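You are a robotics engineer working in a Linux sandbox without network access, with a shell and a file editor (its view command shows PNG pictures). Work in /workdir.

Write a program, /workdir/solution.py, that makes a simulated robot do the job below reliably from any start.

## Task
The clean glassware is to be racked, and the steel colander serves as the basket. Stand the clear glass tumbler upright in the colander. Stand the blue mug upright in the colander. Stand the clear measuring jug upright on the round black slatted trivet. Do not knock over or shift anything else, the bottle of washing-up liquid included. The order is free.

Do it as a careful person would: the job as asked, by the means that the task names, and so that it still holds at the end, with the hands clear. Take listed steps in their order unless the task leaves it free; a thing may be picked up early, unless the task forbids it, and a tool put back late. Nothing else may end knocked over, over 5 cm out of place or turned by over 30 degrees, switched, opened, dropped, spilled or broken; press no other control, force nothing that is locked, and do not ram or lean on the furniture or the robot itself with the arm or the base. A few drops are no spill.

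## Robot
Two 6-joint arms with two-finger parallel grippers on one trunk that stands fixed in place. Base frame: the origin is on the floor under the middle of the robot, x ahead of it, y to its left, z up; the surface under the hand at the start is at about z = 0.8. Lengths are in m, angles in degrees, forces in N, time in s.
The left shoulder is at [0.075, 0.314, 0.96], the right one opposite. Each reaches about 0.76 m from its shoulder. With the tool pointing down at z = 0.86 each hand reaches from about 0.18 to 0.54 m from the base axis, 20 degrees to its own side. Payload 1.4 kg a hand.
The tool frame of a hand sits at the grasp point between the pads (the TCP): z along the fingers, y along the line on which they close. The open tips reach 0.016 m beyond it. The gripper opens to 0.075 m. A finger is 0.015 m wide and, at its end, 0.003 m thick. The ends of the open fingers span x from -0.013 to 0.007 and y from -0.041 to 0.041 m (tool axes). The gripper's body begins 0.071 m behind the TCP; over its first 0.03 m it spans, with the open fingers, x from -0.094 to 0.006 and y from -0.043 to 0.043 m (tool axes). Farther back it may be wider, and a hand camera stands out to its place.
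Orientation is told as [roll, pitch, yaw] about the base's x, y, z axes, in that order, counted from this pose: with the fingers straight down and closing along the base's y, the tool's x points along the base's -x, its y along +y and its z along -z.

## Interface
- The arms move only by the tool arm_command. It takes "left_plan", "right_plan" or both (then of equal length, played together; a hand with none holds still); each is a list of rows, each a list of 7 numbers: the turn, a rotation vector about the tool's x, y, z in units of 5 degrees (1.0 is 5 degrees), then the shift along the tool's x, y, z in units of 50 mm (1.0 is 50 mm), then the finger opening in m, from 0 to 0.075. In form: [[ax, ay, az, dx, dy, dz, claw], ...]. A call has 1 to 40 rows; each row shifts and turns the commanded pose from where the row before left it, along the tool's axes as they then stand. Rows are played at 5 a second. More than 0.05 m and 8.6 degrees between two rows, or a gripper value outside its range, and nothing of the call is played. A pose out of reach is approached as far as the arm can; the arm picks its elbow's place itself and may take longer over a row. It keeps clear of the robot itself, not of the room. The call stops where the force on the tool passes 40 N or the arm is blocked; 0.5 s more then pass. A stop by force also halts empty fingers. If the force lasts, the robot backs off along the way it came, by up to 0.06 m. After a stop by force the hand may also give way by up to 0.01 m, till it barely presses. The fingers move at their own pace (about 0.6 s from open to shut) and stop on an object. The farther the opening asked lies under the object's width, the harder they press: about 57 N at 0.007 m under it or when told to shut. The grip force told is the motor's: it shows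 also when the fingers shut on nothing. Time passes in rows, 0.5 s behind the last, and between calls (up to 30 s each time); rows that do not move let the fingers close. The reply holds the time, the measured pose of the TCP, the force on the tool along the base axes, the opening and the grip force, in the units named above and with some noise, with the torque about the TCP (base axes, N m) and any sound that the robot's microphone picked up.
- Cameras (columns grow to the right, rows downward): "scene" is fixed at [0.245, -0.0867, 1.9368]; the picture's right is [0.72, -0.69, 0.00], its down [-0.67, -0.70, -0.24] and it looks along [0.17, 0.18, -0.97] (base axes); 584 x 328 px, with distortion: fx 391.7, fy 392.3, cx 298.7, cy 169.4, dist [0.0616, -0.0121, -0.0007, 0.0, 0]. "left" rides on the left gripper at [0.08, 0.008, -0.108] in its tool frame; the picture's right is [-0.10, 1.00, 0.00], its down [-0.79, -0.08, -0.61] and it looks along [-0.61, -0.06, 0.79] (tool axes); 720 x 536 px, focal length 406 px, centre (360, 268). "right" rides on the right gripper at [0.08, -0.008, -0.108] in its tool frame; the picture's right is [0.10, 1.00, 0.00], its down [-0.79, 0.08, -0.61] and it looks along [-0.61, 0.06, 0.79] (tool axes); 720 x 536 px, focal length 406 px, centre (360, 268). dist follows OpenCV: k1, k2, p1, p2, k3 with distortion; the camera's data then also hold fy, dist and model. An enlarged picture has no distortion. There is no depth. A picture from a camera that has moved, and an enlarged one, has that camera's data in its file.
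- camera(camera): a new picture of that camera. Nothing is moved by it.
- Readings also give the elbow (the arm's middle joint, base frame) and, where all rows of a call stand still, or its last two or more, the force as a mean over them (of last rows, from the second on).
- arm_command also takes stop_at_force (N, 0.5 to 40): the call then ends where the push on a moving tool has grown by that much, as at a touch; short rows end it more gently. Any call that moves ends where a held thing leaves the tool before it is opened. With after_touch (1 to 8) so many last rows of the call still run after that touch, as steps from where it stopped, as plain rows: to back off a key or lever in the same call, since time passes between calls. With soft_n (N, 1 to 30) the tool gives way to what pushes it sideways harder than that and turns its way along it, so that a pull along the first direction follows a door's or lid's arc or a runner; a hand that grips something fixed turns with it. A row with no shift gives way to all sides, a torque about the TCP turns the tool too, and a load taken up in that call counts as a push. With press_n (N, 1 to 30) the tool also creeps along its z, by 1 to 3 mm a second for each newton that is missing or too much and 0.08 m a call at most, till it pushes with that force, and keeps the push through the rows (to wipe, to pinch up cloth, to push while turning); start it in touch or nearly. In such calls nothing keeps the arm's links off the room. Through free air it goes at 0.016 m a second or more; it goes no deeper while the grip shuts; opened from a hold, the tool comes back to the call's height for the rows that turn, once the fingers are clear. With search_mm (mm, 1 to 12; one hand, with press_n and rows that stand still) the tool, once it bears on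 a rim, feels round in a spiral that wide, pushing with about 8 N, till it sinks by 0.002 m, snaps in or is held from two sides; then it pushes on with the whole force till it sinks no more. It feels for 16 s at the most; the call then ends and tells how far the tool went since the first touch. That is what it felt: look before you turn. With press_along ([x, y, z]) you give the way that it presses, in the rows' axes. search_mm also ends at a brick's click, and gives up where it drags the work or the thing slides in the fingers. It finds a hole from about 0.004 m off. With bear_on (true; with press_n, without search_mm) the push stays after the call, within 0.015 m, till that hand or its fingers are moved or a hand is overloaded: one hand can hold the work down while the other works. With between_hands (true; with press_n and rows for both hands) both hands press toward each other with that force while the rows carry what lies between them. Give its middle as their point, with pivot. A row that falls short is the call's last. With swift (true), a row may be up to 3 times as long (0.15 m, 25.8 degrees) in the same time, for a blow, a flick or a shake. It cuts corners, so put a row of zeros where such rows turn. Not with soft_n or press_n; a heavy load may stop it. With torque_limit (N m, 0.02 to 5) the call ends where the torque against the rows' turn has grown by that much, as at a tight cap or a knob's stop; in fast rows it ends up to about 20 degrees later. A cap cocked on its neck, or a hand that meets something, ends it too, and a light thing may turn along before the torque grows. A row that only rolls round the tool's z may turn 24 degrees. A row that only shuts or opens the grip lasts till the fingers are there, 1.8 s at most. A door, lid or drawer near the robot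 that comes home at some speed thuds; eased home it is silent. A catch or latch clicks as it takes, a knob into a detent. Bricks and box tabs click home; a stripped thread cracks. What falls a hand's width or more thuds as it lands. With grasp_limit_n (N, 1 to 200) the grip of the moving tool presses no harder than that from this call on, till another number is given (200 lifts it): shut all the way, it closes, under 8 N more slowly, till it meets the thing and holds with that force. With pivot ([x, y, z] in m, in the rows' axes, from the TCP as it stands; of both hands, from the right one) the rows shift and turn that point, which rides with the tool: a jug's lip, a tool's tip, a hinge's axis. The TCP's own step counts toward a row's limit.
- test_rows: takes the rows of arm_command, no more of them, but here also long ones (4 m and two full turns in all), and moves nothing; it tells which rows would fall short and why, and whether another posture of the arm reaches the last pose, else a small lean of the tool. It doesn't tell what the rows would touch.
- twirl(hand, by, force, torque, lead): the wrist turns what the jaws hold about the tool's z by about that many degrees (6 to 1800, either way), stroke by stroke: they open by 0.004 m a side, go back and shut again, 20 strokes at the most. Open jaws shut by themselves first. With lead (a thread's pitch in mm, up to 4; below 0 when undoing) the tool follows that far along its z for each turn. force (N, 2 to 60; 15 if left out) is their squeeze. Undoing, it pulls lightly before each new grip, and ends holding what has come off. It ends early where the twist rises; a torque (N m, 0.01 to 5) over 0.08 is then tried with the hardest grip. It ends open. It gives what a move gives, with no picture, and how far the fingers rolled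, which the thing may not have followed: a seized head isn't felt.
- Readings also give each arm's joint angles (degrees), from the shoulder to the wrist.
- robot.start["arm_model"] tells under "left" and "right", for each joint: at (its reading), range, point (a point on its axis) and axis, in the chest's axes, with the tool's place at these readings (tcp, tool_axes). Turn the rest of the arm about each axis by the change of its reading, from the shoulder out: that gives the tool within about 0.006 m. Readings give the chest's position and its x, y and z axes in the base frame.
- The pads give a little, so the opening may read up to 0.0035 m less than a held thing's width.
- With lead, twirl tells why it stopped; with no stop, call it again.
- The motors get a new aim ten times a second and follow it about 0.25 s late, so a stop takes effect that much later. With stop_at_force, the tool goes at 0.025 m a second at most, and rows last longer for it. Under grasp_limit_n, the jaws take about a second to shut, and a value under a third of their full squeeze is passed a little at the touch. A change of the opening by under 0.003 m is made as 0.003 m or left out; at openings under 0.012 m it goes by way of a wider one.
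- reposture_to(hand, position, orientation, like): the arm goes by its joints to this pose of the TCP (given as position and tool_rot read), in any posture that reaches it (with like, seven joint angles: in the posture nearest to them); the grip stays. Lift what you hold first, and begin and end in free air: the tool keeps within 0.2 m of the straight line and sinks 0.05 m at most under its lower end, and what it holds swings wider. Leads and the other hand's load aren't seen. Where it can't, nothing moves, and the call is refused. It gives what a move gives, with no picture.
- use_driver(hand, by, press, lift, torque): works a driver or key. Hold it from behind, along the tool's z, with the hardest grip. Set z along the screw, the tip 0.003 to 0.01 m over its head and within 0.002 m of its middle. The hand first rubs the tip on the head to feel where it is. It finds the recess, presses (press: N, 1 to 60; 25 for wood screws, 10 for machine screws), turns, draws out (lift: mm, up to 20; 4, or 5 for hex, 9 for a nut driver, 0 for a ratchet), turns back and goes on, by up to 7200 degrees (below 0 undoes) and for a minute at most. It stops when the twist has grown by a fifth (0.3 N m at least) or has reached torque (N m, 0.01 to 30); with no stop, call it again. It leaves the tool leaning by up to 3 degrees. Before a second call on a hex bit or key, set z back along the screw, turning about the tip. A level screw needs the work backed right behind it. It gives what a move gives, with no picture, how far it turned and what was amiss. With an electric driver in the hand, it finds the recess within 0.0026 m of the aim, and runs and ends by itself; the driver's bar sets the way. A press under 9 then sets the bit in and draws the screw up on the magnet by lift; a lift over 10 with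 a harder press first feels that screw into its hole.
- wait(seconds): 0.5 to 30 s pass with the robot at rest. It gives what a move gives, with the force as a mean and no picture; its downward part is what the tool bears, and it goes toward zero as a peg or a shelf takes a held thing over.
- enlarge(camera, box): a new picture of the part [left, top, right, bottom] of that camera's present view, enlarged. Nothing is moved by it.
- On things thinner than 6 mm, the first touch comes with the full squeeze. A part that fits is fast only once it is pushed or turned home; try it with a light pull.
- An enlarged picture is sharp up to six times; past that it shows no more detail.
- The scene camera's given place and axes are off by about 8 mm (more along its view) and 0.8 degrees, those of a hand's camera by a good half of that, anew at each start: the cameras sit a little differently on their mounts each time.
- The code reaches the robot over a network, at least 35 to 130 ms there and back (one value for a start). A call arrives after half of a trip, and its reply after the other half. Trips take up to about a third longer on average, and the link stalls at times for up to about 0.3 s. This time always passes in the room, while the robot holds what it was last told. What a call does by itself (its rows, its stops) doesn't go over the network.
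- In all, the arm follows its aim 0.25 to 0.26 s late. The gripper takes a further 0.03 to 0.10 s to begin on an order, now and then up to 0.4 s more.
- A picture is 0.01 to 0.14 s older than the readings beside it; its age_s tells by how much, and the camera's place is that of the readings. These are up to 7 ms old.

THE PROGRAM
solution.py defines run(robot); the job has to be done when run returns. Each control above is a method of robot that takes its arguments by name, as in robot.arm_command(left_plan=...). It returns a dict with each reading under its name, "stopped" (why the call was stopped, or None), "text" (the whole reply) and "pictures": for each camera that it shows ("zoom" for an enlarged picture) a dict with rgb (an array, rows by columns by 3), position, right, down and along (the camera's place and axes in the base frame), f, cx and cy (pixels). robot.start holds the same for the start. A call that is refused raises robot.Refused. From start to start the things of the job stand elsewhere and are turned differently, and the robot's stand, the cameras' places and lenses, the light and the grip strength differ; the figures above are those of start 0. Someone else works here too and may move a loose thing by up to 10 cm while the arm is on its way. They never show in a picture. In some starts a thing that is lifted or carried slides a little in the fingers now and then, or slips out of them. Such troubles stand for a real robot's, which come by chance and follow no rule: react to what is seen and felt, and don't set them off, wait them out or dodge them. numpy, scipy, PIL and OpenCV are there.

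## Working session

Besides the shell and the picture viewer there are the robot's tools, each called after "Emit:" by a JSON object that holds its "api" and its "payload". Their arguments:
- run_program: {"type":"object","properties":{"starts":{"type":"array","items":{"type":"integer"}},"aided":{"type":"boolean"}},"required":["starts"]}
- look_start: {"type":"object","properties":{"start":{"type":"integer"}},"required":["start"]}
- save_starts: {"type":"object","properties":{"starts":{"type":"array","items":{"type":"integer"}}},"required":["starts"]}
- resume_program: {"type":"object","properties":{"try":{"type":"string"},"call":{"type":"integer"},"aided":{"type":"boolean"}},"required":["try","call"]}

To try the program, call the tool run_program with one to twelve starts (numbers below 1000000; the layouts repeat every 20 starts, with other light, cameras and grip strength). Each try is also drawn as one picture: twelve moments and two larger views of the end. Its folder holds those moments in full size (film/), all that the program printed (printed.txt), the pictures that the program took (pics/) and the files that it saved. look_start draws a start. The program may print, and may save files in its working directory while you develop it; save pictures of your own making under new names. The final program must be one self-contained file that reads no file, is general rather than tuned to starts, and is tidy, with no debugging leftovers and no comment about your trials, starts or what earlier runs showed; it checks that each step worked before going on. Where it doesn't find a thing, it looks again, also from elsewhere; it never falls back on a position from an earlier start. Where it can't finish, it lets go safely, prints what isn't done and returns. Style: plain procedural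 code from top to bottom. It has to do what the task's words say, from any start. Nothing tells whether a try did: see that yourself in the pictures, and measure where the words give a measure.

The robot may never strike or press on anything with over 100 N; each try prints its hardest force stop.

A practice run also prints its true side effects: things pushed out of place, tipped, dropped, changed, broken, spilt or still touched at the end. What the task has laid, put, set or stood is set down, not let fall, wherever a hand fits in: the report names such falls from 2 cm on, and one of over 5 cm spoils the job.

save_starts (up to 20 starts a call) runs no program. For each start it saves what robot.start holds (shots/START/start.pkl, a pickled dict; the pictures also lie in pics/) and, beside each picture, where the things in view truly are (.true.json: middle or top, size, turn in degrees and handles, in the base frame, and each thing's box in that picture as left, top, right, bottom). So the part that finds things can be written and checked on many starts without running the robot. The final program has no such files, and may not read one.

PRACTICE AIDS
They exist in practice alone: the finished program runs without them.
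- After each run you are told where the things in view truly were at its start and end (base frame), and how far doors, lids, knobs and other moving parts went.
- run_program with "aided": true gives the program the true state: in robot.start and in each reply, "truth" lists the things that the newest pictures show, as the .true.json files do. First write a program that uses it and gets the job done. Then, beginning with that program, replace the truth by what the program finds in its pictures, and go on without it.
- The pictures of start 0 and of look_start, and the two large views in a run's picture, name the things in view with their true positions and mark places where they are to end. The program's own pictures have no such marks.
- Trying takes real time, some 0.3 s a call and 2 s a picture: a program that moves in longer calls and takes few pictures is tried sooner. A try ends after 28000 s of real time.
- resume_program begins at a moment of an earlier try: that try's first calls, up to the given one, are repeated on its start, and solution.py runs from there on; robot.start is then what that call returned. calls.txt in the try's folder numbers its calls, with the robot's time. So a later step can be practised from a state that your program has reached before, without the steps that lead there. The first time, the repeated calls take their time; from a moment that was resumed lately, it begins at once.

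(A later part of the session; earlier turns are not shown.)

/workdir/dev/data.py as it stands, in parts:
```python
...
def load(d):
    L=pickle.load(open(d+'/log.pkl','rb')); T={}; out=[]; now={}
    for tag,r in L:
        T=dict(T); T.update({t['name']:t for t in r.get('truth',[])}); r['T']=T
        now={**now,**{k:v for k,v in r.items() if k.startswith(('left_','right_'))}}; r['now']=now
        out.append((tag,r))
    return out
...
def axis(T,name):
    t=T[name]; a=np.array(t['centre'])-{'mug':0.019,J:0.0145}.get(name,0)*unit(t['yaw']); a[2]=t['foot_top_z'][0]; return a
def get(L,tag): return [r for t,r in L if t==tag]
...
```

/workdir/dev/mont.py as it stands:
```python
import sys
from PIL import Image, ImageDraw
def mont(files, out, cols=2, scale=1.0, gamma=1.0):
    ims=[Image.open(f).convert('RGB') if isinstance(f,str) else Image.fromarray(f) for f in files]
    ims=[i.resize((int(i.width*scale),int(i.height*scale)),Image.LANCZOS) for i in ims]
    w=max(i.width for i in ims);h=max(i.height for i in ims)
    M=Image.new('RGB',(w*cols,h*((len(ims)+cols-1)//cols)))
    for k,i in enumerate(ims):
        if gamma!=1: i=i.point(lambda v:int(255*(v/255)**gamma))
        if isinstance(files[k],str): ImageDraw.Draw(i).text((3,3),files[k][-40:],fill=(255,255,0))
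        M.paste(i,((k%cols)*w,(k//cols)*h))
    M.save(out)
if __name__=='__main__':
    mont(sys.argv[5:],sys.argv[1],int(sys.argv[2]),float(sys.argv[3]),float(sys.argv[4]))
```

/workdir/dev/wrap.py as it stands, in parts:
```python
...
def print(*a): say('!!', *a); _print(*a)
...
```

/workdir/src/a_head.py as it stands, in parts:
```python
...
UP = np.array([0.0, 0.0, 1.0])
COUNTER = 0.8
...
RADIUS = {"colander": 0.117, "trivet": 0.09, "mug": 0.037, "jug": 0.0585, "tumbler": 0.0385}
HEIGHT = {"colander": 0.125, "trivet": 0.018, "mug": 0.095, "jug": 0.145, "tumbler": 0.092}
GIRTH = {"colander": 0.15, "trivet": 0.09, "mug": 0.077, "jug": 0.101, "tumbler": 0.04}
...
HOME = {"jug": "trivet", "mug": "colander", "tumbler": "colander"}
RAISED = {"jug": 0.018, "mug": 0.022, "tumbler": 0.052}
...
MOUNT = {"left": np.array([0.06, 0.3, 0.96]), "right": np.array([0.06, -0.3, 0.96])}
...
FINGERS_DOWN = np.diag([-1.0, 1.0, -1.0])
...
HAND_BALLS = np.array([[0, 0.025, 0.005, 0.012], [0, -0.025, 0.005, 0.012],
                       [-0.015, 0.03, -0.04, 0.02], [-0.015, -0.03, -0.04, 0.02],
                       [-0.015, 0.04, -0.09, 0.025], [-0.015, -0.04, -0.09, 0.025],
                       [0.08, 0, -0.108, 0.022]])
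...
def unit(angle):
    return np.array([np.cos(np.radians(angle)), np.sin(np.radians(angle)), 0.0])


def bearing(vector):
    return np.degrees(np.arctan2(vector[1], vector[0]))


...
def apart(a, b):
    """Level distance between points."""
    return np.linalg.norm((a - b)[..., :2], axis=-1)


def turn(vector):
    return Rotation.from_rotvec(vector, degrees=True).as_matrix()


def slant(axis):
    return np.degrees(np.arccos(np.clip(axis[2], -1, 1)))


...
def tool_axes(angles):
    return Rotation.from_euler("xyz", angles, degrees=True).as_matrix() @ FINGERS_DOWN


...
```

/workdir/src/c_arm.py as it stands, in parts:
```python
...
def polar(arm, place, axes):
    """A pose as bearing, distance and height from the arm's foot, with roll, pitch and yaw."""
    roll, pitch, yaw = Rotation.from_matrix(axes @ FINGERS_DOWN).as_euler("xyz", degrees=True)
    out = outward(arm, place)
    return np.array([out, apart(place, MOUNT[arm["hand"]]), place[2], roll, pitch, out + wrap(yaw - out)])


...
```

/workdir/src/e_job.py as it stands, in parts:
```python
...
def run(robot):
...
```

```bash
cd /workdir && cat > dev/fake.py <<'EOF'
import sys,time,json,glob; sys.path.insert(0,'dev')
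from data import axis,J
for f in sorted(glob.glob('src/[a-e]_*.py')): exec(open(f).read())
import pickle
np.set_printoptions(precision=3,suppress=True,linewidth=250)
W={}; NOTE=[]
class Fake:
    class Refused(Exception): pass
    def __init__(s,st):
        s.start=st; s.P={h:[np.array(st[h+'_position']),tool_axes(st[h+'_tool_rot'])] for h in MOUNT}; s.held=None; s.t=0; s.w=0.075
    def arm_command(s,**k):
        h='left' if 'left_plan' in k else 'right'; p,R=s.P[h]
        for r in k[h+'_plan']:
            r=np.array(r); assert np.linalg.norm(r[:3])*5<8.6 and np.linalg.norm(r[3:6])<1
            p=p+R@r[3:6]*0.05; R=R@turn(r[:3]*5); s.t+=0.2
        s.t+=0.6; s.P[h]=p,R
        if r[6]==0 and not s.held:
            n=min(HOME,key=lambda n:apart(W[n]['place'],p)); t=W[n]
            s.held=n,R.T@(t['place']-p),R.T@turn(t['yaw']*UP); s.w=0.021 if apart(t['place'],p)>0.075 else 0.005
        if r[6]>0: s.held=None; s.w=r[6]
        if s.held:
            n,a,A=s.held; q=p+R@a
            z=COUNTER+HEIGHT[n]+(RAISED[n] if apart(q,W[HOME[n]]['place'])<0.1 else 0)
            p=p+max(0,z-q[2])*UP; W[n].update(place=p+R@a,yaw=bearing((R@A)[:,0]),tilt=slant((R@A)[:,2]))
        return {h+'_position':p,h+'_tool_rot':Rotation.from_matrix(R@FINGERS_DOWN).as_euler('xyz',degrees=True),h+'_width':s.w,'stopped':None,'text':''}
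def survey(robot): return {n:dict(t) for n,t in W.items()}
def hand_view(*a): return None
def moved_by(*a): return np.zeros(3)
def sight(view,arm,name,thing,spread): return dict(W[name],axis=thing['axis'])
_c,_l=close_at,let_go
def desc(arm):
    e=polar(arm,arm['place'],arm['axes']); n=F.held[0]
    balls=arm['place']+HAND_BALLS[:,:3]@arm['axes'].T
    g=min((np.maximum(apart(balls,t['place'])-GIRTH[o],balls[:,2]-t['place'][2])-HAND_BALLS[:,3])[-1 if apart(t['place'],W[n]['place'])<0.1 else 0:].min() for o,t in W.items() if o!=n)
    return f"{n[:3]} r{e[1]:.2f} tw{e[5]-e[0]:.0f} ti{-e[4]:.0f} gap{g*1000:.0f}"
def close_at(robot,arm,*a): _c(robot,arm,*a); NOTE.append('| '+desc(arm))
def let_go(robot,arm,*a): NOTE.append('> '+desc(arm)[4:]+f" L{W[F.held[0]]['tilt']:.0f}"); _l(robot,arm,*a)
rng=np.random.default_rng(1); jit=float(sys.argv[1]) if len(sys.argv)>1 else 0
for k in range(int(sys.argv[2]) if len(sys.argv)>2 else 20):
    T={}; k%=20
    for f in glob.glob(f'shots/{k}/pics/*.true.json'):
        j=json.load(open(f)); j=j if isinstance(j,list) else j.get('things',j)
        T.update({t['name']:t for t in j})
    for n in RADIUS:
        N=J if n=='jug' else n
        W[n]=dict(place=axis(T,N)+HEIGHT[n]*UP,axis=UP,yaw=T[N]['yaw'],score=1,in_scene=True)
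    if jit:
      for n in HOME:
        for _ in range(50):
            q=W[n]['place']+jit*rng.uniform(0.3,1)*unit(rng.uniform(0,360))
            if q[0]>0.29 and q[1]>-0.36 and all(apart(q,W[o]['place'])>GIRTH[o]+RADIUS[n] for o in W if o!=n): W[n]['place']=q; W[n]['yaw']=rng.uniform(-180,180); break
    F=Fake(pickle.load(open(f'shots/{k}/start.pkl','rb'))); NOTE.clear(); t0=time.process_time()
    run(F); print(k,f'{F.t:.0f}s cpu {time.process_time()-t0:.1f}',*NOTE)
EOF
python3 dev/fake.py
```

```text
0 149s cpu 0.7 | jug r0.43 tw-81 ti10 gap64 > r0.32 tw55 ti10 gap111 L0 | jug r0.29 tw20 ti40 gap169 > r0.61 tw0 ti40 gap32 L0 | mug r0.31 tw-14 ti26 gap86 > r0.48 tw6 ti26 gap6 L0 | tum r0.50 tw-4 ti26 gap125 > r0.42 tw-0 ti26 gap33 L0
1 144s cpu 0.7 | jug r0.40 tw64 ti10 gap150 > r0.32 tw-18 ti10 gap166 L0 | jug r0.26 tw20 ti40 gap204 > r0.59 tw0 ti40 gap55 L0 | mug r0.25 tw45 ti26 gap60 > r0.40 tw-3 ti26 gap6 L0 | tum r0.37 tw4 ti26 gap43 > r0.34 tw-3 ti26 gap33 L0
2 152s cpu 0.5 | jug r0.45 tw-55 ti10 gap60 > r0.35 tw54 ti10 gap88 L0 | jug r0.32 tw19 ti40 gap150 > r0.60 tw23 ti40 gap32 L0 | mug r0.39 tw68 ti26 gap3 > r0.55 tw-2 ti26 gap6 L0 | tum r0.41 tw5 ti26 gap185 > r0.49 tw1 ti26 gap33 L0
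3 149s cpu 0.5 | jug r0.41 tw55 ti10 gap90 > r0.34 tw-27 ti10 gap95 L0 | jug r0.28 tw20 ti46 gap117 > r0.64 tw17 ti46 gap37 L0 | mug r0.35 tw-26 ti26 gap81 > r0.53 tw-2 ti26 gap6 L0 | tum r0.47 tw-5 ti26 gap124 > r0.47 tw1 ti26 gap33 L0
4 146s cpu 0.5 | jug r0.39 tw-45 ti10 gap167 > r0.46 tw39 ti10 gap163 L0 | jug r0.34 tw-0 ti52 gap185 > r0.67 tw11 ti52 gap25 L0 | mug r0.34 tw-6 ti26 gap30 > r0.55 tw-2 ti26 gap6 L0 | tum r0.42 tw5 ti26 gap171 > r0.49 tw1 ti26 gap33 L0
5 148s cpu 0.5 | jug r0.47 tw64 ti10 gap140 > r0.39 tw-27 ti10 gap148 L0 | jug r0.33 tw19 ti49 gap167 > r0.65 tw0 ti49 gap35 L0 | mug r0.42 tw-81 ti26 gap121 > r0.51 tw8 ti26 gap6 L0 | tum r0.46 tw-5 ti26 gap48 > r0.46 tw0 ti26 gap33 L0
6 143s cpu 0.7 | jug r0.43 tw-34 ti20 gap135 > r0.50 tw35 ti20 gap168 L0 | jug r0.38 tw-0 ti40 gap125 > r0.62 tw0 ti40 gap44 L0 | mug r0.32 tw-24 ti26 gap57 > r0.52 tw6 ti26 gap6 L0 | tum r0.55 tw-4 ti26 gap69 > r0.46 tw0 ti26 gap33 L0
7 114s cpu 0.3 | jug r0.36 tw-40 ti43 gap69 > r0.63 tw11 ti43 gap28 L0 | mug r0.31 tw4 ti26 gap104 > r0.50 tw-2 ti26 gap6 L0 | tum r0.48 tw-5 ti26 gap162 > r0.44 tw0 ti26 gap33 L0
8 148s cpu 0.5 | jug r0.45 tw90 ti10 gap125 > r0.37 tw-17 ti10 gap157 L0 | jug r0.30 tw19 ti40 gap186 > r0.61 tw17 ti40 gap30 L0 | mug r0.32 tw46 ti26 gap71 > r0.52 tw-2 ti26 gap6 L0 | tum r0.50 tw-4 ti26 gap80 > r0.47 tw1 ti26 gap33 L0
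9 147s cpu 0.4 | jug r0.41 tw90 ti10 gap65 > r0.33 tw-22 ti10 gap123 L0 | jug r0.27 tw20 ti40 gap176 > r0.62 tw6 ti40 gap10 L0 | mug r0.38 tw15 ti26 gap41 > r0.52 tw-2 ti26 gap6 L0 | tum r0.41 tw5 ti26 gap57 > r0.47 tw1 ti26 gap33 L0
10 116s cpu 0.2 | jug r0.36 tw-44 ti46 gap40 > r0.64 tw0 ti46 gap37 L0 | mug r0.34 tw-25 ti26 gap123 > r0.53 tw6 ti26 gap6 L0 | tum r0.51 tw-4 ti26 gap38 > r0.48 tw1 ti26 gap33 L0
11 147s cpu 0.3 | jug r0.44 tw73 ti10 gap187 > r0.33 tw-86 ti10 gap171 L0 | jug r0.33 tw56 ti55 gap291 > r0.69 tw-0 ti55 gap78 L0 | mug r0.39 tw5 ti26 gap99 > r0.49 tw-2 ti26 gap6 L0 | tum r0.53 tw-4 ti26 gap34 > r0.44 tw-0 ti26 gap33 L0
12 147s cpu 0.5 | jug r0.37 tw-44 ti10 gap80 > r0.45 tw44 ti10 gap118 L0 | jug r0.32 tw-0 ti40 gap85 > r0.59 tw11 ti40 gap24 L0 | mug r0.27 tw-34 ti26 gap109 > r0.54 tw6 ti26 gap6 L0 | tum r0.45 tw-5 ti26 gap132 > r0.48 tw1 ti26 gap33 L0
13 114s cpu 0.2 | jug r0.33 tw-37 ti43 gap107 > r0.63 tw11 ti43 gap28 L0 | mug r0.38 tw-72 ti26 gap27 > r0.50 tw-2 ti26 gap6 L0 | tum r0.47 tw-5 ti26 gap130 > r0.44 tw0 ti26 gap33 L0
14 147s cpu 0.4 | jug r0.42 tw37 ti10 gap99 > r0.33 tw-94 ti10 gap64 L0 | jug r0.33 tw56 ti40 gap181 > r0.61 tw17 ti40 gap30 L0 | mug r0.37 tw-81 ti26 gap39 > r0.52 tw8 ti26 gap6 L0 | tum r0.49 tw-4 ti26 gap48 > r0.47 tw1 ti26 gap33 L0
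15 114s cpu 0.3 | jug r0.35 tw-12 ti40 gap114 > r0.61 tw17 ti40 gap30 L0 | mug r0.31 tw14 ti26 gap131 > r0.52 tw-2 ti26 gap6 L0 | tum r0.49 tw-4 ti26 gap44 > r0.47 tw1 ti26 gap33 L0
16 116s cpu 0.3 | jug r0.31 tw-69 ti43 gap57 > r0.63 tw11 ti43 gap28 L0 | mug r0.40 tw15 ti26 gap59 > r0.52 tw-2 ti26 gap6 L0 | tum r0.45 tw-5 ti26 gap38 > r0.47 tw1 ti26 gap33 L0
17 122s cpu 0.4 | jug r0.33 tw77 ti40 gap193 > r0.59 tw0 ti40 gap37 L0 | mug r0.40 tw72 ti26 gap39 > r0.50 tw-4 ti26 gap6 L0 | tum r0.49 tw-4 ti26 gap72 > r0.45 tw0 ti26 gap33 L0
18 156s cpu 0.6 | jug r0.44 tw99 ti10 gap50 > r0.36 tw-25 ti10 gap89 L0 | jug r0.30 tw19 ti46 gap117 > r0.64 tw23 ti46 gap26 L0 | mug r0.49 tw-81 ti26 gap17 > r0.54 tw28 ti26 gap6 L0 | tum r0.47 tw-5 ti26 gap195 > r0.50 tw1 ti26 gap33 L0
19 148s cpu 0.5 | jug r0.39 tw99 ti10 gap144 > r0.31 tw-21 ti10 gap189 L0 | jug r0.25 tw20 ti40 gap214 > r0.60 tw23 ti40 gap32 L0 | mug r0.40 tw-25 ti26 gap86 > r0.54 tw8 ti26 gap6 L0 | tum r0.49 tw-4 ti26 gap66 > r0.49 tw1 ti26 gap33 L0
```

Emit:
{"api": "run_program", "payload": {"starts": [0,2,7,11,15,18], "aided": true}}

```text
start 0: the program ran to its end; ended at 176 s after 146 calls; force stops 0; side effects: none; picture: runs/010_start0/film.png
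truly, at the start (base frame, m): tumbler middle [0.553, 0.335, 0.846], turned 161.0 degrees; colander middle [0.443, 0.043, 0.862], turned 173.0 degrees; mug middle [0.391, 0.348, 0.847], turned -1.0 degrees; measuring jug middle [0.437, -0.254, 0.872], turned 60.0 degrees; trivet middle [0.72, -0.08, 0.809], turned -90.0 degrees; washing-up liquid middle [0.868, 0.07, 0.912], turned 49.0 degrees; cup of peas middle [0.63, -0.24, 0.838], turned -90.0 degrees; cup of sweetcorn middle [0.755, -0.285, 0.838], turned -90.0 degrees; top counter unit drawer middle [0.56, 0.605, 0.684], slid to 0.0 (shut 0.0, open 0.475); right burner knob middle [0.639, 0.432, 0.851], turned to 0.0 degrees (shut 0.0, open 160.0); second counter unit drawer middle [0.56, 0.605, 0.562], slid to 0.0 (shut 0.0, open 0.475)
truly, at the end (base frame, m): tumbler middle [0.455, 0.092, 0.895], turned 119.0 degrees; colander middle [0.443, 0.044, 0.862], turned 172.0 degrees; mug middle [0.456, 0.013, 0.87], turned -14.0 degrees; measuring jug middle [0.722, -0.077, 0.89], turned -159.0 degrees; trivet middle [0.72, -0.08, 0.809], turned -90.0 degrees; washing-up liquid middle [0.868, 0.07, 0.912], turned 49.0 degrees
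truly, parts that move: top counter unit drawer slides from 0 (shut) to 475 (open) mm: 0 at the start, 0 to 0 on the way, 0 at the end; right burner knob turns from 0 (shut) to 160 (open) degrees: 0 at the start, 0 to 0 on the way, 0 at the end; second counter unit drawer slides from 0 (shut) to 475 (open) mm: 0 at the start, 0 to 0 on the way, 0 at the end; dial turns from 0 (shut) to 355 (open) degrees: 0 at the start, 0 to 0 on the way, 0 at the end; left burner knob turns from 0 (shut) to 160 (open) degrees: 0 at the start, 0 to 0 on the way, 0 at the end
END jug off 0.018 z 0.818 tilt 0; mug off 0.027 z 0.823 tilt 2; tumbler off 0.049 z 0.849 tilt 7; m-t 0.076

start 2: the program ran to its end; ended at 176 s after 146 calls; force stops 0; side effects: none; picture: runs/010_start2/film.png
truly, at the start (base frame, m): tumbler middle [0.468, 0.367, 0.846], turned 149.0 degrees; colander middle [0.5, 0.0, 0.862], turned -90.0 degrees; mug middle [0.478, 0.231, 0.847], turned 84.0 degrees; measuring jug middle [0.462, -0.268, 0.872], turned 89.0 degrees; trivet middle [0.72, -0.13, 0.809], turned -90.0 degrees; washing-up liquid middle [0.888, 0.032, 0.912], turned 56.0 degrees; top counter unit drawer middle [0.56, 0.555, 0.684], slid to 0.0 (shut 0.0, open 0.475); cup of peas middle [0.63, -0.29, 0.838], turned -90.0 degrees; right burner knob middle [0.639, 0.382, 0.851], turned to 0.0 degrees (shut 0.0, open 160.0); left burner knob middle [0.639, 0.75, 0.851], turned to 0.0 degrees (shut 0.0, open 160.0); second counter unit drawer middle [0.56, 0.555, 0.562], slid to 0.0 (shut 0.0, open 0.475)
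truly, at the end (base frame, m): tumbler middle [0.499, 0.056, 0.897], turned 99.0 degrees; colander middle [0.501, 0.003, 0.862], turned -88.0 degrees; mug middle [0.526, -0.025, 0.87], turned -13.0 degrees; measuring jug middle [0.711, -0.126, 0.89], turned -152.0 degrees; trivet middle [0.72, -0.13, 0.809], turned -90.0 degrees; washing-up liquid middle [0.888, 0.032, 0.912], turned 56.0 degrees
truly, parts that move: top counter unit drawer slides from 0 (shut) to 475 (open) mm: 0 at the start, 0 to 0 on the way, 0 at the end; right burner knob turns from 0 (shut) to 160 (open) degrees: 0 at the start, 0 to 0 on the way, 0 at the end; left burner knob turns from 0 (shut) to 160 (open) degrees: 0 at the start, 0 to 0 on the way, 0 at the end; second counter unit drawer slides from 0 (shut) to 475 (open) mm: 0 at the start, 0 to 0 on the way, 0 at the end; dial turns from 0 (shut) to 355 (open) degrees: 0 at the start, 0 to 0 on the way, 0 at the end
END jug off 0.011 z 0.818 tilt 0; mug off 0.025 z 0.823 tilt 0; tumbler off 0.053 z 0.851 tilt 6; m-t 0.077

start 7: the program ran to its end; ended at 153 s after 132 calls; force stops 0; side effects: none; picture: runs/010_start7/film.png
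truly, at the start (base frame, m): tumbler middle [0.511, 0.447, 0.846], turned 116.0 degrees; colander middle [0.5, 0.1, 0.862], turned -90.0 degrees; mug middle [0.352, 0.395, 0.847], turned -105.0 degrees; measuring jug middle [0.457, -0.158, 0.872], turned 166.0 degrees; trivet middle [0.72, -0.03, 0.809], turned -90.0 degrees; washing-up liquid middle [0.874, 0.139, 0.912], turned -166.0 degrees; cup of peas middle [0.63, -0.19, 0.838], turned -90.0 degrees; top counter unit drawer middle [0.56, 0.655, 0.684], slid to 0.0 (shut 0.0, open 0.475); cup of sweetcorn middle [0.755, -0.235, 0.838], turned -90.0 degrees; right burner knob middle [0.639, 0.482, 0.851], turned to 0.0 degrees (shut 0.0, open 160.0); second counter unit drawer middle [0.56, 0.655, 0.562], slid to 0.0 (shut 0.0, open 0.475)
truly, at the end (base frame, m): tumbler middle [0.5, 0.149, 0.895], turned 72.0 degrees; colander middle [0.5, 0.1, 0.862], turned -90.0 degrees; mug middle [0.485, 0.072, 0.87], turned -174.0 degrees; measuring jug middle [0.729, -0.028, 0.89], turned -142.0 degrees; trivet middle [0.72, -0.03, 0.809], turned -90.0 degrees; washing-up liquid middle [0.874, 0.139, 0.912], turned -166.0 degrees
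truly, parts that move: top counter unit drawer slides from 0 (shut) to 475 (open) mm: 0 at the start, 0 to 0 on the way, 0 at the end; right burner knob turns from 0 (shut) to 160 (open) degrees: 0 at the start, 0 to 0 on the way, 0 at the end; second counter unit drawer slides from 0 (shut) to 475 (open) mm: 0 at the start, 0 to 0 on the way, 0 at the end; dial turns from 0 (shut) to 355 (open) degrees: 0 at the start, 0 to 0 on the way, 0 at the end; left burner knob turns from 0 (shut) to 160 (open) degrees: 0 at the start, 0 to 0 on the way, 0 at the end
jug: the jug has been moved
END jug off 0.023 z 0.818 tilt 0; mug off 0.026 z 0.823 tilt 2; tumbler off 0.049 z 0.849 tilt 4; m-t 0.075

start 11: the program ran to its end; ended at 172 s after 148 calls; force stops 0; side effects: none; picture: runs/010_start11/film.png
truly, at the start (base frame, m): tumbler middle [0.577, 0.397, 0.846], turned 160.0 degrees; colander middle [0.52, 0.183, 0.862], turned -178.0 degrees; mug middle [0.439, 0.465, 0.847], turned 51.0 degrees; measuring jug middle [0.44, -0.17, 0.872], turned 40.0 degrees; trivet middle [0.786, -0.029, 0.809], turned 84.0 degrees; washing-up liquid middle [0.762, 0.132, 0.912], turned 29.0 degrees; cup of peas middle [0.68, -0.19, 0.838], turned -90.0 degrees; top counter unit drawer middle [0.61, 0.655, 0.684], slid to 0.0 (shut 0.0, open 0.475)
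truly, at the end (base frame, m): tumbler middle [0.508, 0.232, 0.896], turned 141.0 degrees; colander middle [0.52, 0.183, 0.862], turned -178.0 degrees; mug middle [0.545, 0.164, 0.87], turned 16.0 degrees; measuring jug middle [0.787, -0.031, 0.89], turned -156.0 degrees; trivet middle [0.786, -0.029, 0.809], turned 84.0 degrees; washing-up liquid middle [0.762, 0.132, 0.912], turned 29.0 degrees
truly, parts that move: top counter unit drawer slides from 0 (shut) to 475 (open) mm: 0 at the start, 0 to 0 on the way, 0 at the end; dial turns from 0 (shut) to 355 (open) degrees: 0 at the start, 0 to 0 on the way, 0 at the end; right burner knob turns from 0 (shut) to 160 (open) degrees: 0 at the start, 0 to 0 on the way, 0 at the end; second counter unit drawer slides from 0 (shut) to 475 (open) mm: 0 at the start, 0 to 0 on the way, 0 at the end
END jug off 0.015 z 0.818 tilt 0; mug off 0.025 z 0.823 tilt 0; tumbler off 0.050 z 0.850 tilt 6; m-t 0.076

start 15: the program ran to its end; ended at 325 s after 243 calls; force stops 0; side effects: tumbler tipped; pea cup was pushed out of place; tumbler was dropped, not set down; tumbler was let fall 7 cm into its place; picture: runs/010_start15/film.png
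truly, at the start (base frame, m): tumbler middle [0.545, 0.269, 0.846], turned -93.0 degrees; colander middle [0.5, 0.05, 0.862], turned -90.0 degrees; mug middle [0.38, 0.318, 0.847], turned -71.0 degrees; measuring jug middle [0.476, -0.245, 0.872], turned 178.0 degrees; trivet middle [0.72, -0.08, 0.809], turned -90.0 degrees; washing-up liquid middle [0.783, 0.085, 0.912], turned -69.0 degrees; top counter unit drawer middle [0.56, 0.605, 0.684], slid to 0.0 (shut 0.0, open 0.475); cup of peas middle [0.63, -0.24, 0.838], turned -90.0 degrees; right burner knob middle [0.639, 0.432, 0.851], turned to 0.0 degrees (shut 0.0, open 160.0); left burner knob middle [0.639, 0.8, 0.851], turned to 0.0 degrees (shut 0.0, open 160.0); second counter unit drawer middle [0.56, 0.605, 0.562], slid to 0.0 (shut 0.0, open 0.475)
truly, at the end (base frame, m): tumbler middle [0.551, 0.378, 0.838], turned -47.0 degrees; colander middle [0.496, 0.047, 0.862], turned -93.0 degrees; mug middle [0.495, 0.011, 0.871], turned -139.0 degrees; measuring jug middle [0.732, -0.072, 0.89], turned -168.0 degrees; trivet middle [0.72, -0.08, 0.809], turned -90.0 degrees; washing-up liquid middle [0.783, 0.085, 0.912], turned -69.0 degrees
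truly, parts that move: top counter unit drawer slides from 0 (shut) to 475 (open) mm: 0 at the start, 0 to 0 on the way, 0 at the end; right burner knob turns from 0 (shut) to 160 (open) degrees: 0 at the start, 0 to 0 on the way, 0 at the end; left burner knob turns from 0 (shut) to 160 (open) degrees: 0 at the start, 0 to 0 on the way, 0 at the end; second counter unit drawer slides from 0 (shut) to 475 (open) mm: 0 at the start, 0 to 0 on the way, 0 at the end; dial turns from 0 (shut) to 355 (open) degrees: 0 at the start, 0 to 0 on the way, 0 at the end
tumbler: stopped in row 9 (left hand): the held thing left the tool; the commanded pose is now the measured one
tumbler: the fingers got no proper hold
tumbler: the tumbler isn't where it was seen before
tumbler: the tumbler isn't where it was seen before
tumbler: the tumbler isn't where it was seen before
tumbler: the tumbler isn't where it was seen before
Not done: the tumbler is not seen standing at the colander.
END jug off 0.028 z 0.818 tilt 0; mug off 0.027 z 0.824 tilt 4; tumbler off 0.336 z 0.792 tilt 87; m-t 0.357

start 18: the program ran to its end; ended at 199 s after 153 calls; force stops 0; side effects: none; picture: runs/010_start18/film.png
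truly, at the start (base frame, m): tumbler middle [0.528, 0.341, 0.846], turned 117.0 degrees; colander middle [0.486, -0.033, 0.862], turned 179.0 degrees; mug middle [0.495, 0.177, 0.847], turned 89.0 degrees; measuring jug middle [0.458, -0.284, 0.872], turned -29.0 degrees; trivet middle [0.753, -0.105, 0.809], turned 0.0 degrees; washing-up liquid middle [0.732, 0.037, 0.912], turned -23.0 degrees; cup of peas middle [0.68, -0.29, 0.838], turned -90.0 degrees; top counter unit drawer middle [0.61, 0.555, 0.684], slid to 0.0 (shut 0.0, open 0.475); right burner knob middle [0.689, 0.382, 0.851], turned to 0.0 degrees (shut 0.0, open 160.0); left burner knob middle [0.689, 0.75, 0.851], turned to 0.0 degrees (shut 0.0, open 160.0); second counter unit drawer middle [0.61, 0.555, 0.562], slid to 0.0 (shut 0.0, open 0.475); cup of sweetcorn middle [0.805, -0.335, 0.838], turned -90.0 degrees
truly, at the end (base frame, m): tumbler middle [0.526, 0.0, 0.898], turned 74.0 degrees; colander middle [0.486, -0.033, 0.862], turned 179.0 degrees; mug middle [0.459, -0.055, 0.87], turned 172.0 degrees; measuring jug middle [0.738, -0.131, 0.89], turned -144.0 degrees; trivet middle [0.753, -0.105, 0.809], turned 0.0 degrees; washing-up liquid middle [0.732, 0.037, 0.912], turned -23.0 degrees
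truly, parts that move: top counter unit drawer slides from 0 (shut) to 475 (open) mm: 0 at the start, 0 to 0 on the way, 0 at the end; right burner knob turns from 0 (shut) to 160 (open) degrees: 0 at the start, 0 to 0 on the way, 0 at the end; left burner knob turns from 0 (shut) to 160 (open) degrees: 0 at the start, 0 to 0 on the way, 0 at the end; second counter unit drawer slides from 0 (shut) to 475 (open) mm: 0 at the start, 0 to 0 on the way, 0 at the end; dial turns from 0 (shut) to 355 (open) degrees: 0 at the start, 0 to 0 on the way, 0 at the end
jug: the jug has been moved
END jug off 0.018 z 0.818 tilt 0; mug off 0.026 z 0.823 tilt 2; tumbler off 0.052 z 0.852 tilt 2; m-t 0.075
```

```bash
cd /workdir && grep -v "    match" runs/010_start15/trace.txt | sed -e 's/ tri\[[^]]*\]t0//' -e 's/ col\[[^]]*\]t0//' -e 's/  */ /g' -e 's/0\.\([0-9]\)/.\1/g' | head -125 | cut -c1-260
```

```text
1 t4 park l16 [.153 .555 1.071] e [1 1 1] [ 0 -15 70] F [2 4 4] w .075 
2 t8 park r16 [ .151 -.554 1.07 ] e [-2 0 0] [ 0 -15 -70] F [-1 3 -4] w .075 
 survey col [.522 .049 .925] 1.11 | tri [ .741 -.079 .818] 1.29 | mug [.39 .338 .895] 1.40 y-72 | jug [ .512 -.247 .945] .99 y-181 | tum [.563 .269 .892] 1.15
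== rack jug
12 t15 rack_jug r14 [ .422 -.246 1.017] e [ 0 -2 -3] [ 0 -19 -2] F [5 1 3] w .0651 jug[ .49 -.246 .945]t0 
 sight jug [ .49 -.24 .945] err [-1. 6. 1.] slant 1.7@143 yaw -179 s .81
 look_at jug [ .488 -.239 .944] err [-3. 7. -1.] slant .0@0 yaw -179 s .81 skew 1.7@143
14 t17 rack_jug r6 [ .37 -.242 .931] e [ 1 -1 5] [ -1 -42 2] F [0 0 2] w .0651 jug[ .49 -.246 .945]t0 
 moved_by jug [-0. 0. 0.]
17 t19 close_at r4 [ .396 -.24 .895] e [-3 0 0] [ -2 -41 2] F [-3 0 0] w .0651 jug[ .49 -.246 .945]t0 
18 t20 close_at r1 [ .397 -.24 .896] e [-2 0 0] [ -2 -41 2] F [-4 0 0] w .0214 jug[ .491 -.246 .946]t0 
19 t24 rack_jug r13 [ .391 -.241 1.06 ] e [ -8 -1 -10] [ -2 -39 3] F [-4 -1 -4] w .0214 jug[ .485 -.247 1.105]t2 
20 t27 rack_jug r12 [ .605 -.111 1.034] e [ -4 -6 -16] [ -2 -41 19] F [ 3 0 -2] w .0214 jug[ .697 -.093 1.079]t0 
 moved_by trivet [0. .001 0. ]
23 t28 rack_jug r3 [ .615 -.105 1.006] e [-6 -4 -8] [ -2 -40 19] F [3 1 0] w .0214 jug[ .707 -.086 1.051]t1 
24 t30 set_down r4 [ .625 -.102 .946] e [ -8 -4 -18] [ -2 -38 19] F [7 2 1] w .0214 jug[ .717 -.082 .988]t4 
25 t31 set_down r3 [ .633 -.097 .922] e [ -8 -4 -26] [ -2 -40 19] F [ 9 3 -1] w .0214 jug[ .726 -.078 .967]t2 
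26 t32 set_down r2 [ .633 -.097 .919] e [ -8 -4 -22] [ -2 -40 19] F [10 4 2] w .0214 jug[ .726 -.077 .965]t1 
27 t33 set_down r2 [ .636 -.096 .917] e [ -5 -3 -16] [ -2 -41 19] F [9 3 0] w .0214 jug[ .73 -.076 .964]t0 
28 t34 set_down r2 [ .638 -.095 .915] e [ -2 -2 -10] [ -2 -42 19] F [9 3 1] w .0214 jug[ .732 -.075 .964]t1 
29 t35 set_down r2 [ .641 -.094 .914] e [ 1 -1 -3] [ -2 -43 19] F [9 3 3] w .0214 jug[ .735 -.074 .964]t2 
30 t36 set_down r2 [ .647 -.092 .912] e [6 1 3] [ -2 -45 19] F [10 4 3] w .0214 jug[ .742 -.072 .965]t4 
31 t37 set_down r2 [ .648 -.091 .911] e [ 7 2 10] [ -2 -46 19] F [7 2 3] w .0214 jug[ .743 -.071 .966]t4 
32 t38 let_go r3 [ .647 -.093 .912] e [-1 -2 1] [ -2 -46 19] F [3 1 2] w .0214 jug[ .741 -.072 .966]t4 
33 t40 let_go r1 [ .646 -.093 .912] e [-2 -2 1] [ -2 -46 19] F [ 0 0 -1] w .0605 jug[ .746 -.069 .963]t0 
34 t42 let_go r6 [ .612 -.105 .979] e [ 2 -1 -7] [ -2 -45 19] F [4 2 0] w .0605 jug[ .746 -.069 .963]t0 
35 t48 park r26 [ .154 -.558 1.068] e [ 2 -4 -2] [ 1 -16 -70] F [ 2 -3 2] w .0605 jug[ .746 -.069 .963]t0 
 survey col [.522 .049 .925] 1.10 | tri [ .741 -.079 .818] 1.09 | mug [.39 .338 .895] 1.40 y-72 | jug [ .768 -.068 .963] .83 y-169 | tum [.563 .269 .892] 1.16
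== rack mug
45 t57 look_into_colander l20 [.435 .096 1.022] e [ 1 0 -3] [ 0 -20 -28] F [ 6 -2 3] w .075 mug[.374 .336 .894]t0 
 sight colander [.492 .05 .926] err [-8. 0. 1.] slant 1.5@30 yaw -2 s 1.03
 look_at colander [.494 .051 .927] err [-6. 1. 2.] slant .0@0 yaw -2 s 1.03 skew 1.5@30
47 t60 take_by_rim l12 [.345 .352 .964] e [ 3 -2 0] [ 0 -24 26] F [3 0 2] w .04 mug[.374 .336 .894]t0 
 sight mug [.375 .33 .898] err [ 2. -6. 4.] slant 1.3@-47 yaw -72 s 1.50
 look_at mug [.376 .329 .899] err [ 3. -7. 5.] slant .0@0 yaw -72 s 1.50 skew 2.2@-5
49 t62 take_by_rim l3 [.361 .36 .935] e [ 0 -2 4] [ 1 -25 26] F [ 0 -2 1] w .04 mug[.374 .336 .894]t0 
 sight mug [.376 .331 .897] err [ 2. -5. 3.] slant .3@67 yaw -73 s 1.35
 look_at mug [.376 .331 .897] err [ 2. -5. 3.] slant .0@0 yaw -73 s 1.35 skew 2.3@2
51 t64 close_at l5 [.361 .361 .875] e [ 1 -2 3] [ 1 -24 26] F [ 1 -2 2] w .04 mug[.374 .336 .894]t0 
52 t65 close_at l1 [.36 .362 .874] e [ 0 -1 3] [ 1 -24 26] F [-2 -1 1] w .0068 mug[.375 .331 .895]t1 
53 t68 rack_cup l15 [.353 .362 1.063] e [-7 -1 -7] [ 2 -22 26] F [-3 -2 -6] w .0068 mug[.367 .331 1.083]t2 
 sight mug [.375 .326 1.08 ] err [ 7. -5. -2.] slant 2.2@86 yaw 6 s .83
55 t72 rack_cup l15 [.508 .074 1.059] e [-11 6 -11] [ 3 -32 -31] F [ 6 -3 2] w .0065 mug[.502 .036 1.073]t14 
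 moved_by colander [ 0. -0. 0.]
58 t74 rack_cup l4 [.511 .072 1.03 ] e [-7 5 -8] [ 3 -28 -31] F [ 2 0 -2] w .0065 mug[.503 .035 1.042]t10 
 sight mug [.491 .037 1.042] err [-13. 2. -1.] slant 1.7@160 yaw -2 s .85
60 t76 set_down l6 [.514 .069 .952] e [-5 4 -4] [ 2 -18 -31] F [ 0 0 -1] w .0062 mug[.5 .035 .959]t1 
61 t78 set_down l3 [.519 .065 .932] e [-5 4 -8] [ 1 -17 -30] F [-5 2 -4] w .0062 mug[.504 .031 .94 ]t2 
62 t79 set_down l2 [.519 .065 .922] e [ -4 4 -11] [ 1 -17 -30] F [ 5 -3 -1] w .0062 mug[.504 .03 .928]t2 
63 t80 set_down l2 [.519 .065 .912] e [ -4 4 -13] [ 1 -17 -30] F [ 7 -4 -1] w .0062 mug[.504 .031 .918]t3 
64 t81 set_down l2 [.518 .065 .911] e [-5 4 -5] [ 1 -17 -30] F [ 8 -3 2] w .0062 mug[.504 .031 .918]t2 
65 t82 set_down l2 [.518 .065 .91 ] e [-6 4 2] [ 1 -18 -30] F [ 6 -2 3] w .0062 mug[.503 .031 .917]t1 
66 t83 set_down l2 [.517 .065 .91 ] e [-6 4 9] [ 1 -18 -30] F [ 5 -2 5] w .0062 mug[.503 .031 .917]t1 
67 t84 let_go l3 [.517 .065 .91 ] e [0 0 0] [ 1 -18 -30] F [ 5 -4 2] w .0062 mug[.503 .031 .917]t1 
68 t86 let_go l1 [.517 .066 .91 ] e [0 1 0] [ 1 -18 -30] F [0 0 0] w .0301 mug[.502 .032 .916]t0 
69 t88 let_go l5 [.517 .065 .976] e [ 0 0 -8] [ 1 -22 -30] F [ 2 0 -2] w .0301 mug[.502 .032 .916]t0 
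70 t93 park l25 [.153 .556 1.067] e [ 1 2 -3] [ 1 -14 70] F [2 2 2] w .0301 mug[.502 .032 .916]t0 
 survey col [.523 .05 .925] 1.10 | tri [ .741 -.079 .818] 1.09 | mug [.517 .029 .917] 1.29 y-123 | jug [ .768 -.068 .963] .82 y-169 | tum [.563 .27 .892] 1.16
== rack tumbler
80 t102 look_into_colander l20 [.434 .098 1.019] e [ 0 1 -6] [ -1 -18 -28] F [ 3 -2 1] w .0747 tum[.545 .269 .892]t0 mug[.502 .032 .916]t0 
 sight colander [.495 .051 .927] err [-5. 1. 2.] slant .2@70 yaw -4 s 1.08
 look_at colander [.495 .051 .927] err [-5. 1. 2.] slant .0@0 yaw -4 s 1.08 skew 1.6@34
 sight mug [.494 .034 .923] err [-7. 3. 6.] slant 1.5@-42 yaw -115 s 1.57
82 t105 take_by_rim l11 [.53 .31 .959] e [ 0 1 -2] [ -1 -24 -3] F [8 0 2] w .0397 tum[.545 .269 .892]t0 mug[.502 .032 .916]t0 
 sight tumbler [.545 .264 .891] err [ 0. -5. -1.] slant 2.1@166 yaw -20 s .71
 look_at tumbler [.543 .265 .89 ] err [-2. -4. -2.] slant .0@0 yaw -20 s .71 skew 1.6@114
84 t107 take_by_rim l3 [.545 .303 .929] e [0 1 8] [ -1 -28 -3] F [1 0 2] w .0397 tum[.545 .269 .892]t0 mug[.502 .032 .916]t0 
 sight tumbler [.544 .265 .89 ] err [-1. -4. -2.] slant 2.8@24 yaw -19 s .67
 look_at tumbler [.546 .265 .889] err [ 1. -4. -3.] slant .0@0 yaw -19 s .67 skew 3.2@54
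86 t109 close_at l5 [.548 .302 .87 ] e [0 0 7] [ -2 -25 -2] F [ 1 -1 1] w .0397 tum[.545 .269 .892]t0 mug[.502 .032 .916]t0 
87 t110 close_at l1 [.547 .303 .867] e [-1 1 4] [ -2 -25 -2] F [1 0 2] w .0062 tum[.545 .266 .893]t2 mug[.502 .032 .916]t0 
88 t113 rack_cup l15 [.546 .302 .993] e [ -1 -1 -77] [ -3 -24 -2] F [0 0 0] w .0 tum[.551 .378 .884]t87 mug[.502 .032 .916]t0 stopped in row 9 (left hand): the held thing left the tool; the commanded pose is now the measured one
!! tumbler: stopped in row 9 (left hand): the held thing left the tool; the commanded pose is now the measured one
89 t117 park l18 [.152 .554 1.071] e [0 0 1] [ 1 -12 70] F [0 1 0] w .0 tum[.551 .378 .884]t87 mug[.502 .032 .916]t0 
 survey col [.522 .05 .925] 1.10 | tri [ .741 -.079 .818] 1.09 | mug [.517 .029 .917] 1.29 y-123 | jug [ .768 -.068 .963] .84 y-169
99 t123 search_by_hand l8 [.334 .428 1.088] e [ 2 1 -2] [ -1 -17 25] F [-3 -2 -6] w .075 tum[.551 .378 .884]t87 mug[.502 .032 .916]t0 
101 t126 park l8 [.155 .558 1.069] e [ 3 4 -2] [ 1 -12 70] F [1 3 2] w .075 tum[.551 .378 .884]t87 mug[.502 .032 .916]t0 
== rack tumbler
102 t131 look_into_colander l20 [.435 .099 1.021] e [ 1 1 -4] [ -3 -18 -27] F [ 2 0 -1] w .075 tum[.551 .378 .884]t87 mug[.502 .032 .916]t0 
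 sight colander [.495 .054 .926] err [-5. 4. 2.] slant 1.7@-102 yaw 13 s 1.04
 look_at colander [.495 .052 .927] err [-5. 2. 3.] slant .0@0 yaw 13 s 1.04 skew 1.8@30
 sight mug [.494 .034 .923] err [-7. 3. 7.] slant 1.5@-48 yaw -133 s 1.58
104 t134 take_by_rim l13 [.416 .393 .984] e [-2 2 2] [ 0 -24 20] F [4 1 2] w .04 tum[.551 .378 .884]t87 mug[.502 .032 .916]t0 
 sight tumbler [.49 .376 .896] err [-61. -2. 12.] slant 1.6@-138 yaw -3 s .52
 look_at tumbler [.478 .365 .889] err [-73. -13. 5.] slant .0@0 yaw -3 s .52 skew 8.9@-135
106 t136 take_by_rim l5 [.465 .402 .926] e [-1 2 5] [ 4 -34 18] F [-2 0 1] w .04 tum[.551 .378 .884]t87 mug[.502 .032 .916]t0 
 sight tumbler [.491 .369 .876] err [-60. -9. -8.] slant 8.1@139 yaw -0 s .43
 look_at tumbler [.486 .373 .871] err [-65. -5. -13.] slant .0@0 yaw -0 s .43 skew 12.5@-176
108 t138 take_by_rim l4 [.473 .41 .908] e [0 1 5] [ -4 -38 22] F [ 0 -1 1] w .04 tum[.551 .378 .884]t87 mug[.502 .032 .916]t0 
109 t140 close_at l5 [.474 .41 .85 ] e [1 1 5] [ -4 -38 22] F [1 0 1] w .04 tum[.551 .378 .884]t87 mug[.502 .032 .916]t0 
110 t141 close_at l1 [.474 .409 .849] e [1 1 4] [ -4 -38 22] F [-1 0 0] w .0 tum[.551 .378 .884]t87 mug[.502 .032 .916]t0 
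111 t142 close_at l1 [.474 .409 .849] e [1 1 4] [ -4 -38 22] F [2 0 2] w .04 tum[.551 .378 .884]t87 mug[.502 .032 .916]t0 
!! tumbler: the fingers got no proper hold
112 t146 park l17 [.155 .556 1.069] e [ 3 2 -1] [-12 -20 74] F [0 2 3] w .04 tum[.551 .378 .884]t87 mug[.502 .032 .916]t0 
 survey col [.522 .05 .925] 1.10 | tri [ .741 -.079 .818] 1.09 | mug [.517 .029 .917] 1.29 y-126 | jug [ .768 -.068 .963] .83 y-169
122 t151 search_by_hand l8 [.331 .427 1.091] e [-1 0 1] [ -5 -22 26] F [-3 -1 -3] w .075 tum[.551 .378 .884]t87 mug[.502 .032 .916]t0 
124 t154 search_by_hand l7 [.358 .271 1.091] e [ 0 -2 1] [ 2 -23 -6] F [-3 1 -2] w .075 tum[.551 .378 .884]t87 mug[.502 .032 .916]t0 
126 t158 park l13 [.153 .558 1.072] e [0 4 2] [-12 -20 74] F [1 3 2] w .075 tum[.551 .378 .884]t87 mug[.502 .032 .916]t0 
== rack tumbler
127 t164 look_into_colander r25 [ .444 -.015 1.029] e [ 1 -4 4] [ -2 -23 38] F [-4 -3 -2] w .075 tum[.551 .378 .884]t87 mug[.502 .032 .916]t0 
 sight colander [.489 .053 .931] err [-11. 3. 6.] slant 1.4@-54 yaw 4 s 1.08
 look_at colander [.491 .051 .93 ] err [-9. 1. 6.] slant .0@0 yaw 4 s 1.08 skew .5@-170
 sight mug [.492 .031 .925] err [-9. -1. 8.] slant 1.6@16 yaw -138 s 1.37
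129 t167 take_by_rim r10 [ .606 -.098 1.168] e [ 2 -5 -10] [-10 -63 34] F [8 2 3] w .04 tum[.551 .378 .884]t87 mug[.502 .032 .916]t0 
 sight tumbler [ .649 -.07 1.082] err [ 98. -448. 198.] slant 5.8@165 yaw -28 s .26
!! tumbler: the tumbler isn't where it was seen before
131 t173 park r24 [ .151 -.558 1.065] e [-1 -5 -5] [ 0 -15 -70] F [ 0 -3 2] w .04 tum[.551 .378 .884]t87 mug[.502 .032 .916]t0 
 survey col [.522 .05 .925] 1.10 | tri [ .741 -.079 .818] 1.08 | mug [.517 .029 .917] 1.29 y-123 | jug [ .768 -.068 .963] .83 y-169
141 t179 search_by_hand l8 [.33 .426 1.089] e [-2 -1 -1] [ -5 -22 26] F [-3 -2 -3] w .075 tum[.551 .378 .884]t87 mug[.502 .032 .916]t0 
143 t181 search_by_hand l7 [.358 .274 1.091] e [-1 0 1] [ 2 -23 -6] F [-4 1 -6] w .075 tum[.551 .378 .884]t87 mug[.502 .032 .916]t0 
145 t185 park l13 [.151 .555 1.07 ] e [-1 1 0] [-12 -20 74] F [1 2 0] w .075 tum[.551 .378 .884]t87 mug[.502 .032 .916]t0 
== rack tumbler
146 t191 look_into_colander r25 [ .443 -.013 1.027] e [ 1 -3 2] [ 0 -22 37] F [4 3 3] w .075 tum[.551 .378 .884]t87 mug[.502 .032 .916]t0 
 sight colander [.49 .051 .929] err [-10. 1. 5.] slant 1.3@-154 yaw 2 s .99
 look_at colander [.488 .05 .928] err [-12. -0. 3.] slant .0@0 yaw 2 s .99 skew 1.9@-158
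 sight mug [.49 .03 .924] err [-12. -1. 8.] slant 2.9@22 yaw -123 s 1.37
148 t195 take_by_rim r16 [ .67 -.226 .923] e [ 3 -2 4] [-17 -37 66] F [-8 -1 0] w .04 tum[.551 .378 .884]t87 mug[.502 .032 .916]t0 
 sight tumbler [ .678 -.172 .832] err [ 127. -550. -52.] slant 5.8@160 yaw 12 s .36
 look_at tumbler [ .669 -.169 .833] err [ 118. -547. -51.] slant .0@0 yaw 12 s .36 skew 7.3@170
150 t197 take_by_rim r5 [ .639 -.152 .866] e [ 1 -3 0] [ -9 -30 62] F [-5 -1 -1] w .04 tum[.551 .378 .884]t87 mug[.502 .032 .916]t0 
 sight tumbler [ .749 -.14 .817] err [ 198. -518. -67.] slant 28.1@45 yaw -15 s .58
!! tumbler: the tumbler isn't where it was seen before
152 t204 park r26 [ .155 -.558 1.066] e [ 3 -4 -4] [ 6 -18 -72] F [ 0 -2 1] w .04 tum[.551 .378 .884]t87 mug[.502 .032 .916]t0 
 survey col [.523 .05 .925] 1.10 | tri [ .741 -.079 .818] 1.09 | mug [.517 .029 .917] 1.29 y-123 | jug [ .768 -.068 .963] .83 y-169
162 t210 search_by_hand l8 [.331 .427 1.089] e [-1 0 -1] [ -5 -22 26] F [-4 0 -4] w .075 tum[.551 .378 .884]t87 mug[.502 .032 .916]t0 
```

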